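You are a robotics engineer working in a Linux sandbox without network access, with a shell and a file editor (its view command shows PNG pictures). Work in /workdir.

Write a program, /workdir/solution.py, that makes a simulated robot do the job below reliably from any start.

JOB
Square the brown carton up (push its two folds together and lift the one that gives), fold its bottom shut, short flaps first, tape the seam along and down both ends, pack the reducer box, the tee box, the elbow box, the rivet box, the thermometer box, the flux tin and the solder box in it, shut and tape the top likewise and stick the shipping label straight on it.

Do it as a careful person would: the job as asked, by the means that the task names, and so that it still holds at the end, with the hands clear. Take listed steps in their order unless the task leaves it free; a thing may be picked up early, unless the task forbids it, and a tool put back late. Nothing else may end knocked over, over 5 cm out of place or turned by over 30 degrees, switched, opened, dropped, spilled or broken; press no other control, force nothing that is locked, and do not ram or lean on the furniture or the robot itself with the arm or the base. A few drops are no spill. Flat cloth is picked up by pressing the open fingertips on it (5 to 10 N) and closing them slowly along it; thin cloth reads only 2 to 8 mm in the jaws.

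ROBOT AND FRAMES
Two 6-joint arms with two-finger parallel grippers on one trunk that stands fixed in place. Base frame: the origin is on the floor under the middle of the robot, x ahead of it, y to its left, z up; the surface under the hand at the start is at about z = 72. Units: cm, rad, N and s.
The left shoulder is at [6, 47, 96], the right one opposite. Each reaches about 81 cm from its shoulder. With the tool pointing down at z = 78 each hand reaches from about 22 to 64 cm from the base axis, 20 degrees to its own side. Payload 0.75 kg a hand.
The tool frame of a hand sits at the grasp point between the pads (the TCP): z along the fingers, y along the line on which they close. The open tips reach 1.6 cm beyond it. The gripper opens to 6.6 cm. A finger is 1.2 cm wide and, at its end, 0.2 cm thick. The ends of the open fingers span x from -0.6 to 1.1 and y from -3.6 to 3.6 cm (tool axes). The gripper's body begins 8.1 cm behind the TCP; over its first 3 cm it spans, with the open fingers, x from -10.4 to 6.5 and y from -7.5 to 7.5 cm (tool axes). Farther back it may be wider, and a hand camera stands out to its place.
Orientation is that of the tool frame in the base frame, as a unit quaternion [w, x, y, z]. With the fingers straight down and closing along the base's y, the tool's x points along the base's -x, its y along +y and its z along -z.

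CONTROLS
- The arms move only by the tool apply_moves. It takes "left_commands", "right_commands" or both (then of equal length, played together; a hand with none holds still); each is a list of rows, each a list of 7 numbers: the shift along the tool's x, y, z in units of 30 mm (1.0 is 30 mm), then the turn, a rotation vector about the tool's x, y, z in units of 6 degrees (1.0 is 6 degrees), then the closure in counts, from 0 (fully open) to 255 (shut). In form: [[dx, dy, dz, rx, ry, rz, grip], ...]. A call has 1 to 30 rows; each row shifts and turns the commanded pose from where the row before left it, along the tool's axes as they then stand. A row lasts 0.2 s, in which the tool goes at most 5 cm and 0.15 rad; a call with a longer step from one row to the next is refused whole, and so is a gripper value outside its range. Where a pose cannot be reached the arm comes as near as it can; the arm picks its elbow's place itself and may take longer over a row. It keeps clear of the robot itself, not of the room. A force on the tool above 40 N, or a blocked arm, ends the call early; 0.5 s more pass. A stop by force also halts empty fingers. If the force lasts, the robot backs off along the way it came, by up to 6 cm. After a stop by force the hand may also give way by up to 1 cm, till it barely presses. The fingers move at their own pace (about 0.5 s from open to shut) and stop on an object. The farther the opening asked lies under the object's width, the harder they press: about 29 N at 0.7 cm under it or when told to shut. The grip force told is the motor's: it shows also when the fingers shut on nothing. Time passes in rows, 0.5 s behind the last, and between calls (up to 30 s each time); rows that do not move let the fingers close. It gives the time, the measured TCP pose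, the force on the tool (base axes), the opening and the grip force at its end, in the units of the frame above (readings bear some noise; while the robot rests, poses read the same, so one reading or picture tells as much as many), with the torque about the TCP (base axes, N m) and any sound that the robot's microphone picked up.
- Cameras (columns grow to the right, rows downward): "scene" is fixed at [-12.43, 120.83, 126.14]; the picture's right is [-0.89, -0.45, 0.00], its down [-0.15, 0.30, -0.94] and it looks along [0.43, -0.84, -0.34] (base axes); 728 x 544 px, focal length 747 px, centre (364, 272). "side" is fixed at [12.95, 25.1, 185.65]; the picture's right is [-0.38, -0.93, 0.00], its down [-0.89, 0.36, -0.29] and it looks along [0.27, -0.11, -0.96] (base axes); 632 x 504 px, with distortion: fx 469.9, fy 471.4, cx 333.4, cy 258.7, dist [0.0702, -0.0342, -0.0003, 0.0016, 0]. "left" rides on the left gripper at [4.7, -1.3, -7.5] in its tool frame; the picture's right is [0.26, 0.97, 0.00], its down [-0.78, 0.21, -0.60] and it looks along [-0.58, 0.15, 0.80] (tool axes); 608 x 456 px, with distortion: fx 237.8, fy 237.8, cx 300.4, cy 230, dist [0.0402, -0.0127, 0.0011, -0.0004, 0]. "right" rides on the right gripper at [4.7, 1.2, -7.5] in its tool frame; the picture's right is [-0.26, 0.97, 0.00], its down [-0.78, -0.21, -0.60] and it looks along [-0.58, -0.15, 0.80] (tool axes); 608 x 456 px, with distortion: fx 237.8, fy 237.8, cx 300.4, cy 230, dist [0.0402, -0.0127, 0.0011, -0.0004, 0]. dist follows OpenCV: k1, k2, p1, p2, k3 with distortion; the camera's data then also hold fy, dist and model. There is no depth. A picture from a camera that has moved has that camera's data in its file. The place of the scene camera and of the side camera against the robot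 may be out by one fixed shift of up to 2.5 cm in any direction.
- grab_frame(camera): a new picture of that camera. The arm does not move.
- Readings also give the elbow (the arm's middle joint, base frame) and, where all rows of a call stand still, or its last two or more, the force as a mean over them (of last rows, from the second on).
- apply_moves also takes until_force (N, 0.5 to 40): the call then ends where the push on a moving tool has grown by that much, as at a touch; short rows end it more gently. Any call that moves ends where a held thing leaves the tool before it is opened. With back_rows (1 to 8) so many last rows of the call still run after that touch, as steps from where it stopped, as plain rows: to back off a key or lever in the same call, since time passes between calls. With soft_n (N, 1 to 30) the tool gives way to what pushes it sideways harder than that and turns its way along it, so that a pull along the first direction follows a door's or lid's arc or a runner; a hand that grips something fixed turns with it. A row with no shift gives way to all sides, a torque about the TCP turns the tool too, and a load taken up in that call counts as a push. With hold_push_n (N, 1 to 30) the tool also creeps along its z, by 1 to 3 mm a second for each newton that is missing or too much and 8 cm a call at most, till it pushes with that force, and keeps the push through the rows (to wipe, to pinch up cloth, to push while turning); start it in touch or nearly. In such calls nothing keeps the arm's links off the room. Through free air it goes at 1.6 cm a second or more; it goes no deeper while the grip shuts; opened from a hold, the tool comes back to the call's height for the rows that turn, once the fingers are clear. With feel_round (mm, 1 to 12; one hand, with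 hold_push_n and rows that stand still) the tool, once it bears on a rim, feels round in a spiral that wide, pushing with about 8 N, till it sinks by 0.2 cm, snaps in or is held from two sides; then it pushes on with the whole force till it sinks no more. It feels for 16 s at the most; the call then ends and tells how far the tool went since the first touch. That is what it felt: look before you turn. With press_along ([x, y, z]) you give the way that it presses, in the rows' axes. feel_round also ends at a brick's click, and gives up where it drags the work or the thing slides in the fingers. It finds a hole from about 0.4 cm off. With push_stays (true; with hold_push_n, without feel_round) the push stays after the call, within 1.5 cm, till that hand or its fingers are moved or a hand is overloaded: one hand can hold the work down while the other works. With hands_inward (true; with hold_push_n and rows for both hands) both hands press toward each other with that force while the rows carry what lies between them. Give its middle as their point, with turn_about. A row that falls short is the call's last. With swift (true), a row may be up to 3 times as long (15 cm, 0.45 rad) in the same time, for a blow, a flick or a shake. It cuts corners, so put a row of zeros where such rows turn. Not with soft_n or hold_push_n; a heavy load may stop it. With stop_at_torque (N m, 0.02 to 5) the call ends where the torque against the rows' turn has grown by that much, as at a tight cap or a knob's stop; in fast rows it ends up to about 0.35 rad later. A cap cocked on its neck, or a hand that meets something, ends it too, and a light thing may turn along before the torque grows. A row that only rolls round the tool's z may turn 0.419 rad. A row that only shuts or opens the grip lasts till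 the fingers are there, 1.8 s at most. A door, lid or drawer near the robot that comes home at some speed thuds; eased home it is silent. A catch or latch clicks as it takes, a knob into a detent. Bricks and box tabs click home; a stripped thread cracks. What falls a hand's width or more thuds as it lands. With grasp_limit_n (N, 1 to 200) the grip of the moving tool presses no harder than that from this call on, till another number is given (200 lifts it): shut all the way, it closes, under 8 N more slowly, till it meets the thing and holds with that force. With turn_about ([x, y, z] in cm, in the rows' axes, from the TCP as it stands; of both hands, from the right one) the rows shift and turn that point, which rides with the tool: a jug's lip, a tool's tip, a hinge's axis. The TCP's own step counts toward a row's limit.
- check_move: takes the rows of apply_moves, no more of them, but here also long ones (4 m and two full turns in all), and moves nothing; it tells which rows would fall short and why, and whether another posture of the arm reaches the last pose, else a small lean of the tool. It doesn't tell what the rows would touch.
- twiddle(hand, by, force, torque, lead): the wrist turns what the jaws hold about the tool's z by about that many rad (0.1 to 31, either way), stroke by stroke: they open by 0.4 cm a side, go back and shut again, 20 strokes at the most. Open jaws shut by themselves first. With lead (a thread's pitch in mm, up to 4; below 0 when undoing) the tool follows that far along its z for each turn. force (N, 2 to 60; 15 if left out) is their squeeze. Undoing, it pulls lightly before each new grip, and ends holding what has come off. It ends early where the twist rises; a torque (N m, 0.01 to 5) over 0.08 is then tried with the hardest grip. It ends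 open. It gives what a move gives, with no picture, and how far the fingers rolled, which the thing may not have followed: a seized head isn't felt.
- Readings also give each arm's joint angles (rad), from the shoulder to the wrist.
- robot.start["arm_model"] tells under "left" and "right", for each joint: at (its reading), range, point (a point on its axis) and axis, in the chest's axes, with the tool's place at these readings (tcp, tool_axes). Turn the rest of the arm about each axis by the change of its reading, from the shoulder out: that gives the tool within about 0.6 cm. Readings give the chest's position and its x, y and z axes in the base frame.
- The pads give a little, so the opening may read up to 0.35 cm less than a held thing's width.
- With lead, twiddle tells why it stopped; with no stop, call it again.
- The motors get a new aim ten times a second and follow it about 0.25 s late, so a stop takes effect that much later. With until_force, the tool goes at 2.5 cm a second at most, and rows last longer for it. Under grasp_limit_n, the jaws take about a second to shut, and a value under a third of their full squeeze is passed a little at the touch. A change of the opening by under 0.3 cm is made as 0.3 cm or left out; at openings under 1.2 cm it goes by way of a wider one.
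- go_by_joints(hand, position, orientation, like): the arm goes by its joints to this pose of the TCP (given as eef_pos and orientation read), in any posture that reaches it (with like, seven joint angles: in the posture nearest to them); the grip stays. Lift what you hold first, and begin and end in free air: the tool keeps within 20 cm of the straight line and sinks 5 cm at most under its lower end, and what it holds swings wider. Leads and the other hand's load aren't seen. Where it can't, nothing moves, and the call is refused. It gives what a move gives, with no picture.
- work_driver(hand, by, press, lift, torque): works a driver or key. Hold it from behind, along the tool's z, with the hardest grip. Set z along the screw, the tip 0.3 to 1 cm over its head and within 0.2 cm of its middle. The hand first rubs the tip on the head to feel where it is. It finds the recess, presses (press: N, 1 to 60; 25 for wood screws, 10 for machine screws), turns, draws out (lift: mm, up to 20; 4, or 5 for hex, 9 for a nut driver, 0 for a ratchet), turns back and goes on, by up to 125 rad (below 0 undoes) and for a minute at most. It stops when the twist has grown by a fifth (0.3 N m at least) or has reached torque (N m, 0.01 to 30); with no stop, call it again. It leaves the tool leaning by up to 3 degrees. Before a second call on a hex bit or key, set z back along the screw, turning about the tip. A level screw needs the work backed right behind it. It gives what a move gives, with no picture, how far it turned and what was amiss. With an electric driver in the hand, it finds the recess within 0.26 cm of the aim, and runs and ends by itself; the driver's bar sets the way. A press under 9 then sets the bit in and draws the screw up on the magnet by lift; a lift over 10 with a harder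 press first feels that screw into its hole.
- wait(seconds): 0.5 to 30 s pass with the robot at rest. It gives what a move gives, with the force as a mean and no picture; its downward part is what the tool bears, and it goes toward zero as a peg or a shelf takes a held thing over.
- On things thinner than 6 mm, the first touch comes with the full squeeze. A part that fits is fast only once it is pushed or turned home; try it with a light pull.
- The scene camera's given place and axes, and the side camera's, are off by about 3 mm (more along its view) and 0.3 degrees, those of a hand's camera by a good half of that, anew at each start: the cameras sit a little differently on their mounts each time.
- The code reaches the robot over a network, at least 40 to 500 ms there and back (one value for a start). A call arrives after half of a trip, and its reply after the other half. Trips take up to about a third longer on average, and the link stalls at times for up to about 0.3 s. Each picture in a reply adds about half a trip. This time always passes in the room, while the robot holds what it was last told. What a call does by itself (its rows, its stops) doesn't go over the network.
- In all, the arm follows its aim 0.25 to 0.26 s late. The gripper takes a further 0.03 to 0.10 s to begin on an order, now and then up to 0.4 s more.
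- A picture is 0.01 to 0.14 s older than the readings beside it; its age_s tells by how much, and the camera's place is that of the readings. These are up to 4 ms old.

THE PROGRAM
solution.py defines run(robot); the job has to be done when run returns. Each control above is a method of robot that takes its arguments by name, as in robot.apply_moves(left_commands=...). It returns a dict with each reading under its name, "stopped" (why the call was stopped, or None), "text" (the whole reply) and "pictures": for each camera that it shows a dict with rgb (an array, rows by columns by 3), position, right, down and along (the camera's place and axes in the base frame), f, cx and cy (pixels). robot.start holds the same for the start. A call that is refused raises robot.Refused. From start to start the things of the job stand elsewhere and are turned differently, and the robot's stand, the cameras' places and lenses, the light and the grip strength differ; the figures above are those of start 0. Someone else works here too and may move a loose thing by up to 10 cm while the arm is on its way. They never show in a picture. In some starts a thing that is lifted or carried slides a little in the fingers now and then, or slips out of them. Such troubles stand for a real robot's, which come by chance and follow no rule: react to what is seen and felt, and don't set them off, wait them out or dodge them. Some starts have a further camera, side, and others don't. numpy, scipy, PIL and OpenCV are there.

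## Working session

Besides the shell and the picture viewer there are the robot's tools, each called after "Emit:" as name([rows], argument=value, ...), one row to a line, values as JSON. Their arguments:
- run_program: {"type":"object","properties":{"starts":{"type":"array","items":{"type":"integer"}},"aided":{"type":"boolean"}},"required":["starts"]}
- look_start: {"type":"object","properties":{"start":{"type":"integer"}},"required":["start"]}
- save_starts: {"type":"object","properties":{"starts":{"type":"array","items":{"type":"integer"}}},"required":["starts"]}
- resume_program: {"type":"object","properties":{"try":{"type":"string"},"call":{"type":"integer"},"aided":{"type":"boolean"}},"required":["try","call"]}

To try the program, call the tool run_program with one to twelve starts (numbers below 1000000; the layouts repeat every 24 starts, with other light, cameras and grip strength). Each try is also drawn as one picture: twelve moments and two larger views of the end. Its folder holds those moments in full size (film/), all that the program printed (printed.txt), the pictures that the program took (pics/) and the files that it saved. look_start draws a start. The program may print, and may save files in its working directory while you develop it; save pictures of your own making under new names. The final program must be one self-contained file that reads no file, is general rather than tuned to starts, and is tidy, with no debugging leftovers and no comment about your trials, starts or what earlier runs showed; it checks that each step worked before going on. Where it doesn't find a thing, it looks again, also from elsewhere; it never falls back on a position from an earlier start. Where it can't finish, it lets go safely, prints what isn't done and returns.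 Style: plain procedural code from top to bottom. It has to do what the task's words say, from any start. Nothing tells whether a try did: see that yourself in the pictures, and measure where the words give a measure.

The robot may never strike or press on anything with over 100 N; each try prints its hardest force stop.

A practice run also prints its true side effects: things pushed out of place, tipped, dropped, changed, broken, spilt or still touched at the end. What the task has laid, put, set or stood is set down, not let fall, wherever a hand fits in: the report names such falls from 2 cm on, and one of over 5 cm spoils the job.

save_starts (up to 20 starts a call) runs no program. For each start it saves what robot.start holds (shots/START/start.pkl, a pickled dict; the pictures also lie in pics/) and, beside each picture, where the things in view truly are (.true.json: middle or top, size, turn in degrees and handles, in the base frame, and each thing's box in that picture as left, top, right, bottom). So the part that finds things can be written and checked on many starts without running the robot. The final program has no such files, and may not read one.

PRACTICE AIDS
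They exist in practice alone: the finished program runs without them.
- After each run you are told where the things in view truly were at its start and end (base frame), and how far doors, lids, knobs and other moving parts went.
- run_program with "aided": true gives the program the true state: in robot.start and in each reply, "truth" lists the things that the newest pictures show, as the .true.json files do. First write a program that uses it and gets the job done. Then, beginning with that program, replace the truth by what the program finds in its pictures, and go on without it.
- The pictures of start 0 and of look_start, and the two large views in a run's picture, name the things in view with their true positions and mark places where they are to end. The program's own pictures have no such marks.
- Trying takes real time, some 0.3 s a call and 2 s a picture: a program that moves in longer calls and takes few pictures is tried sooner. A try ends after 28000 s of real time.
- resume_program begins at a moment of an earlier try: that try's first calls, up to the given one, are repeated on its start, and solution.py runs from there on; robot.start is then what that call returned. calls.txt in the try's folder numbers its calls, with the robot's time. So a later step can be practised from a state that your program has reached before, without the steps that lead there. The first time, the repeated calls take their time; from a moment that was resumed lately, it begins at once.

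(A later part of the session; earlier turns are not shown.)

```bash
cd /workdir; wc -l dev/src/*.py dev/devtools.py; cat dev/t.sh dev/s.sh dev/ed.py
```

```text
   121 dev/src/10_geometry.py
    80 dev/src/20_arm.py
   280 dev/src/30_motion.py
   190 dev/src/40_vision.py
   189 dev/src/50_survey.py
   139 dev/src/55_things.py
   119 dev/src/60_table.py
   400 dev/src/70_carton.py
   240 dev/src/80_tape.py
   107 dev/src/85_pack.py
    55 dev/src/90_label.py
    39 dev/src/95_run.py
   114 dev/devtools.py
  2073 total
#!/bin/bash
# t.sh run start from_checkpoint [to]: compact log
D=/workdir/runs/${1}_start${2}; sed -n "/CHECKPOINT $3 /,/CHECKPOINT ${4:-99} /p" $D/log.txt | grep -vE "^found|^CHECKPOINT.*" | sed -E 's/array//g; s/\(\(/(/; s/compare_carton:[0-9]+ //; s/ +\]/]/g; s/ o0.00//g; s/([a-z_]{9})[a-z_]*:/\1:/' | grep -E "${P:-.}" | cut -c1-${W:-170}
#!/bin/bash
# s.sh run start [grep pattern] [tail]: log of a try
D=$(ls -d /workdir/runs/${1}_start${2} ); grep -E "${3:-.}" $D/log.txt | cut -c1-${W:-200} | tail -n ${4:-200}
def edit(f,*pairs):
    f=f if '/' in f else '/workdir/dev/src/'+[n for n in __import__('os').listdir('/workdir/dev/src') if n.startswith(f)][0]
    s=open(f).read()
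    for a,b in zip(pairs[::2],pairs[1::2]):
        if isinstance(a,tuple):
            i=s.index(a[0]); j=s.index(a[1],i+1) if a[1] else len(s); s=s[:i]+b+s[j:]
        else:
            assert s.count(a)==1,(s.count(a),a)
            s=s.replace(a,b,1)
    open(f,'w').write(s)
```

```bash
cd /workdir; cat dev/src/00*.py dev/src/10*.py dev/src/30*.py
```

```text
"""Squares up a flat carton, tapes its bottom, packs it, tapes its top and labels it.

Lengths are in cm, forces in N, joint angles in rad and all other angles in degrees.
"""
import itertools
import re
from collections import namedtuple
from functools import partial
from types import SimpleNamespace

import cv2
import numpy as np
from scipy.optimize import minimize
from scipy.spatial.transform import Rotation


class Trouble(Exception):
    """A step has not done what it should."""


S = SimpleNamespace()  # the robot and all that is known about it and the table
HANDS = ("left", "right")
TABLE = 72.0
X, Y, Z = np.eye(3)


def check(condition, complaint):
    if not condition:
        raise Trouble(complaint)


# ---------------------------------------------------------------- geometry

def vec(*values):
    return np.array(values, float)


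def norm(v):
    return float(np.linalg.norm(v))


def unit(v):
    return np.asarray(v, float) / norm(v)


def cos(degrees):
    return np.cos(np.radians(degrees))


def sin(degrees):
    return np.sin(np.radians(degrees))


def wrap(degrees, period=360):
    return (degrees + period / 2) % period - period / 2


def heading(azimuth):
    return vec(cos(azimuth), sin(azimuth), 0)


def azimuth_of(v):
    return float(np.degrees(np.arctan2(v[1], v[0])))


def rotation(rotvec):
    return Rotation.from_rotvec(rotvec).as_matrix()


def rotvec_of(R):
    return Rotation.from_matrix(R).as_rotvec()


def turn(axis, degrees):
    return rotation(np.radians(degrees) * axis)


def frame(z, y):
    """Axes with the given z, and with y as near as can be to the given y."""
    z = unit(z)
    y = unit(y - z * (y @ z))
    return np.column_stack([np.cross(y, z), y, z])


def grid(*axes):
    return np.stack(np.meshgrid(*axes, indexing="ij"), -1).reshape(-1, len(axes))


def span(reach, step):
    """Evenly spaced values from -reach to reach, with 0 among them."""
    count = int(round(reach / step))
    return step * np.arange(-count, count + 1)


def placed(points, pose):
    """Points of a thing that stands at pose = (x, y, yaw)."""
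    return np.asarray(points, float) @ turn(Z, pose[2]).T + vec(pose[0], pose[1], 0)


def gap_to_block(points, low, high):
    """Distances of points from a block with these corners; negative inside it."""
    beyond = np.maximum(np.asarray(low) - points, points - np.asarray(high))
    return np.linalg.norm(np.maximum(beyond, 0), axis=-1) + np.minimum(beyond.max(-1), 0)


def least_squares(residuals, x, middle, sigma, scale, rounds=3):
    """Robust Gauss-Newton fit of x, which beforehand is known to be middle +- sigma."""
    for _ in range(rounds):
        r = residuals(x)
        J = np.column_stack([(residuals(x + step) - r) * 1e3 for step in np.diag(sigma) * 1e-3])
        weighted = J.T / (1 + (r / scale) ** 2) / 4
        x = x - sigma * np.linalg.solve(weighted @ J + np.eye(len(x)), weighted @ r + (x - middle) / sigma)
    return x


def climb(score, x, steps):
    """The x near the given one with the highest score."""
    for share in (1, -0.5):
        simplex = np.vstack([x, x + share * np.diag(steps)])
        x = minimize(lambda x: -score(x), x, method="Nelder-Mead", options=dict(initial_simplex=simplex, maxfev=150)).x
    return x

# ---------------------------------------------------------------- poses to aim at

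Aim = namedtuple("Aim", "p R opening push", defaults=(None, np.zeros(6)))  # push: force (N) and torque (N m)
NO_FORCE = np.zeros(3)


def leaning(azimuth, tilt, roll=0):
    """The tool leaning from straight down toward an azimuth; unrolled, its camera is on the trailing side."""
    return turn(Z, azimuth) @ turn(Y, -tilt) @ DOWNWARD @ turn(Z, roll)


def tips_at(point, R, opening=None, force=NO_FORCE):
    return Aim(point - 1.6 * R[:, 2], R, opening, np.r_[force, NO_FORCE])


def corner_at(point, R, opening=None, force=NO_FORCE):
    """Aims the fingertips' corners that lie away from the camera."""
    return tips_at(point + 0.6 * R[:, 0], R, opening, force)


def shifted(aim, shift):
    return Aim(aim.p + shift, aim.R, aim.opening)


def backed(aim, distance):
    return shifted(aim, -distance * aim.R[:, 2])


def measured(hand):
    return Aim(*tool_pose(hand, true_joints(hand)))


def aimed(hand):
    arm = S.arm[hand]
    return Aim(*tool_pose(hand, arm.q), arm.opening, arm.push)


def true_joints(hand):
    return joints_in(S.reply, hand) + joint_offsets(hand, S.errors[hand])


def opening_of(hand):
    return S.reply[hand + "_opening"]


# ---------------------------------------------------------------- keeping clear

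HAND_PARTS = {hand: [((-2.5, -7.5, -10.7), (2.5, 7.5, -8.1)), ((-2.8, -3, -22), (2.8, 3, -10.5)),
                     ((-10.8, -2.4, -13.8), (-2.5, 2.4, -10.2)),
                     ((4.2, 1.25 * m - 1.2, -9.4), (6.6, 1.25 * m + 1.2, -6.8))] for hand, m in MIRROR.items()}


def block_points(low, high):
    """Points along the edges of a block."""
    axes = [np.linspace(a, b, int((b - a) / 2) + 2) for a, b in zip(low, high)]
    points = grid(*axes)
    return points[((points == low) | (points == high)).sum(1) >= 2]


BODY_POINTS = {hand: np.vstack([block_points(*part) for part in parts]) for hand, parts in HAND_PARTS.items()}


def finger_points(opening):
    a, b, outer, s = grid([-1, 1], [-1, 1], [0, 1], [0, 1, 2, 3, 4, 5, 6, 8]).T
    stout = np.minimum(s, 6)
    return np.column_stack([a * (0.6 + 0.36 * stout), b * (opening / 2 + outer * (0.2 + 0.4 * stout)), 1.6 - s])


def hand_points(hand, opening, load=None):
    """Points on a hand and on the blocks that it carries, in the tool's axes."""
    load = S.arm[hand].load if load is None else load
    return np.vstack([finger_points(opening), BODY_POINTS[hand]] + [block_points(*part) for part in load])


def hand_blocks(hand, aim):
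    wide = S.arm[hand].opening / 2
    fingers = [((-1.4, -wide - 1, -1.5), (1.4, wide + 1, 1.6)), ((-2.6, -wide - 2.4, -8), (2.6, wide + 2.4, -1.5))]
    return [(aim.p, aim.R, low, high) for low, high in HAND_PARTS[hand] + fingers + S.arm[hand].load]


def gaps(points, blocks):
    """The distance of each point from the nearest block, given as origin, axes and two corners."""
    return np.min([gap_to_block((points - origin) @ R, low, high) for origin, R, low, high in blocks], 0)


def room(points, aims, blocks):
    """The least distance from the blocks of points that ride with the tool, at each of these poses."""
    return gaps(np.array([aim[0] + points @ aim[1].T for aim in aims]), blocks).min(1)


# ---------------------------------------------------------------- moving

Row = namedtuple("Row", "q opening push")


def adopt(hand):
    """Takes the pose in which the arm stands as the commanded one, as the robot does after a stop."""
    arm = S.arm[hand]
    arm.q, arm.sent = true_joints(hand), tool_pose(hand, joints_in(S.reply, hand))
    arm.push, arm.way, arm.bias = np.zeros((3, 6))


def as_read(hand, q):
    return np.clip(q - joint_offsets(hand, S.errors[hand]) - S.arm[hand].bias, LOWEST + 0.004, HIGHEST - 0.004)


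def command(hand, row):
    """The robot's row for these joint angles, led by what friction, weight and the push take away."""
    arm = S.arm[hand]
    arm.way = np.clip(arm.way + (row.q - arm.q) / 0.002, -1, 1)
    arm.q, arm.opening, arm.push = row
    weight = norm(wrist_of(hand, *tool_pose(hand, row.q))[:2]) / 9.5
    lead = np.radians(vec(0.12, 0.15 + 0.09 * weight, 0.47, 0.2, 0.25, 0.12) * arm.way - vec(0, 0.1 * weight, 0, 0, 0, 0))
    if row.push.any():
        lead += GIVE * (jacobian(hand, row.q).T @ row.push)
    (p0, R0), (p, R) = arm.sent, tool_pose(hand, as_read(hand, row.q + lead))
    shift, spin = (p - p0) @ R0, rotvec_of(R0.T @ R)
    shift *= 4.95 / max(norm(shift), 4.95)
    spin *= 0.149 / max(norm(spin), 0.149)
    arm.sent = p0 + R0 @ shift, R0 @ rotation(spin)
    return [*map(float, shift / 3), *map(float, np.degrees(spin) / 6), float(np.clip(255 * (1 - row.opening / OPEN), 0, 255))]


def play(rows, free=False):
    """Plays each hand's rows. Where they end in free air, the arm's error there is learnt."""
    count = max(map(len, rows.values()))
    audit(rows)  #D
    for first in range(0, count, 30):
        commands = {hand + "_commands": [command(hand, own[min(i, len(own) - 1)]) for i in range(first, min(first + 30, count))]
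                    for hand, own in rows.items()}
        S.reply = S.robot.apply_moves(**commands)
        S.heard += re.findall(r"\w+", S.reply["text"].partition("heard:")[2].partition("\n")[0])
        report(rows)  #D
        for hand in HANDS:
            if S.reply["stopped"] or (hand in rows and hand + " hand out of reach" in S.reply["text"]):
                adopt(hand)
        check(not S.reply["stopped"], S.reply["stopped"])
    for hand in rows if free else ():
        S.arm[hand].bias += np.clip(true_joints(hand) - S.arm[hand].q, -0.03, 0.03) * vec(0.6, 0.6, 0.6, 0.2, 0.6, 0.2)


def straight_rows(hand, q, start, aim, count):
    spin = rotvec_of(start.R.T @ aim.R)
    rows = []
    for share in np.arange(1, count + 1) / count:
        q = posture_near(hand, start.p + share * (aim.p - start.p), start.R @ rotation(share * spin), q)
        rows.append(Row(q, start.opening if aim.opening is None else aim.opening, start.push + share * (aim.push - start.push)))
    return rows


def rows_needed(start, aim, step, spin=0.125):
    steps = norm(aim.p - start.p) / step, norm(rotvec_of(start.R.T @ aim.R)) / spin, norm(aim.push - start.push) / 3
    return int(max(steps) + 0.999) or 1


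def move(step=4.0, spin=0.125, rest=0, free=False, **ways):
    """Moves one hand or both, in step, along straight lines through their lists of aims."""
    ways = {hand: way if isinstance(way, list) else [way] for hand, way in ways.items()}
    rows = {hand: [Row(S.arm[hand].q, S.arm[hand].opening, S.arm[hand].push)] for hand in ways}
    for i in range(max(map(len, ways.values()))):
        legs = {hand: (Aim(*tool_pose(hand, rows[hand][-1].q), *rows[hand][-1][1:]), way[min(i, len(way) - 1)])
                for hand, way in ways.items()}
        count = max(rows_needed(*leg, step, spin) for leg in legs.values())
        for hand, leg in legs.items():
            rows[hand] += straight_rows(hand, rows[hand][-1].q, *leg, count)
    play({hand: own[1:] + own[-1:] * rest for hand, own in rows.items()}, free)


def set_fingers(hand, opening):
    arm = S.arm[hand]
    play({hand: [Row(arm.q, opening, arm.push)] * 4})


def settle(*hands):
    """Brings hands in free air closer to their aims."""
    for _ in range(2):
        astray = [hand for hand in hands if norm(measured(hand).p - aimed(hand).p) > 0.2]
        for hand in astray:
            lag = S.arm[hand].q - true_joints(hand)
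            S.arm[hand].way = np.where(np.abs(lag) > 0.002, np.sign(lag), S.arm[hand].way)
        if astray:
            play({hand: [Row(S.arm[hand].q, S.arm[hand].opening, S.arm[hand].push)] * 2 for hand in astray}, True)


def joint_paths(hand, aims):
    """For both postures of the wrist: the room (rad) to joint limits, stretched elbow and wrist, and the path."""
    paths = []
    for q in postures(hand, aims[0].p, aims[0].R):
        path = [q]
        for start, aim in zip(aims, aims[1:]):
            path += [row.q for row in straight_rows(hand, path[-1], start, aim, rows_needed(start, aim, 5, 0.25))]
        read = np.array(path) - joint_offsets(hand, S.errors[hand])
        margins = read - LOWEST, HIGHEST - read, read[:, 2] - ELBOW_BEND, np.abs(read[:, 4])
        paths.append((min(margin.min() for margin in margins), np.array(path)))
    return paths


def effort(hand, q):
    """How much it takes to get to these joint angles."""
    return np.abs(q - S.arm[hand].q).sum() + 3 * (q[4] * S.arm[hand].q[4] < 0)


def posture_for(hand, aims):
    """Joint angles for the first of the aims from which the arm can follow the others."""
    margin, path = max(joint_paths(hand, aims), key=lambda choice: min(choice[0], 0.25) - 0.005 * effort(hand, choice[1][0]))
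    if margin < 0.12: note("   MARGIN", hand, round(margin, 2), path[0], path.min(0), path.max(0))  #D
    return path[0]


def ease(hand, aims):
    """How much room (rad), up to what is ample, the joints have along these aims."""
    return min(0.4, max(margin for margin, _ in joint_paths(hand, aims)))


def joint_rows(hand, start, goal):
    poses = [Aim(*tool_pose(hand, q)) for q in np.linspace(start, goal, 11)]
    speed = max(max(norm(b.p - a.p) / 4.2, norm(rotvec_of(a.R.T @ b.R)) / 0.13) for a, b in zip(poses, poses[1:]))
    return list(np.linspace(start, goal, int(max(10 * speed, np.abs(goal - start).max() / 0.16)) + 2)[1:])


def detour(hand, q, shift):
    """Joint angles along a straight line from q."""
    start = Aim(*tool_pose(hand, q))
    return [q] + [row.q for row in straight_rows(hand, q, start, shifted(start, shift), int(norm(shift) / 4) + 1)]


def clear_route(hand, goal, opening):
    """A way out, across and in to these joint angles that keeps the hand clear of everything."""
    other = HANDS[hand == "left"]
    blocks = obstacles() + hand_blocks(other, aimed(other))
    points = hand_points(hand, max(opening, S.arm[hand].opening))
    aside = -MIRROR[hand] * Y
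    shifts = [0 * Z, 6 * Z, 12 * Z, 6 * Z + 10 * aside, 19 * Z, 14 * Z + 18 * aside]
    wanted = min(3.0, room(points, [tool_pose(hand, q) for q in (S.arm[hand].q, goal)], blocks).min() - 0.2)
    best = (-np.inf, [], [goal], [])
    for out, back in sorted(itertools.product(shifts, shifts), key=lambda pair: norm(pair[0]) + norm(pair[1])):
        leaving, coming = detour(hand, S.arm[hand].q, out), detour(hand, goal, back)[::-1]
        between = joint_rows(hand, leaving[-1], coming[0])
        if min(np.min(np.array(leaving + coming) - LOWEST), np.min(HIGHEST - np.array(leaving + coming))) < -0.1:
            continue
        ends = room(points, [tool_pose(hand, q) for q in leaving + coming], blocks).min() - wanted
        middle = room(points, [tool_pose(hand, q) for q in between], blocks)
        share = np.linspace(0, 1, len(middle))
        score = min(ends, (middle - np.minimum(3.0, wanted + 1.0 * len(middle) * np.minimum(share, 1 - share))).min())
        if score > best[0]:
            best = (score, leaving[1:] if out.any() else [], between, coming[1:] if back.any() else [])
        if score >= 0:
            break
    if best[0] < 0: note("   ROUTE", hand, round(best[0], 1), round(wanted, 1))  #D
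    check(best[0] > -3, f"the {hand} hand finds no clear way")
    return best[1:]


def flip_wrist(hand, q):
    """Goes by joints to the wrist's other posture, which rows cannot reach."""
    arm = S.arm[hand]
    read = as_read(hand, q)
    p, R = tool_pose(hand, read)
    S.reply = S.robot.go_by_joints(hand=hand, position=p.tolist(), like=np.insert(read, 2, 0).tolist(),
                                   orientation=np.roll(Rotation.from_matrix(R).as_quat(), 1).tolist())
    arm.q, arm.sent = q, (p, R)
    report([hand])  #D
    if S.reply["stopped"]:
        adopt(hand)
    check(not S.reply["stopped"], S.reply["stopped"])


def travel(hand, *aims, goal=None):
    """Takes a hand through free air to the first aim, in a posture that also suits the later ones."""
    goal = posture_for(hand, aims) if goal is None else goal
    opening = S.arm[hand].opening if aims[0].opening is None else aims[0].opening
    leaving, between, coming = clear_route(hand, goal, opening)
    rows = [Row(q, S.arm[hand].opening, aims[0].push) for q in leaving]
    if goal[4] * S.arm[hand].q[4] < 0:
        if rows:
            play({hand: rows})
        flip_wrist(hand, between[-1])
        rows, between = [], between[-1:]
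    play({hand: rows + [Row(q, opening, aims[0].push) for q in between + coming]}, True)cat: 'dev/src/00*.py': No such file or directory
```

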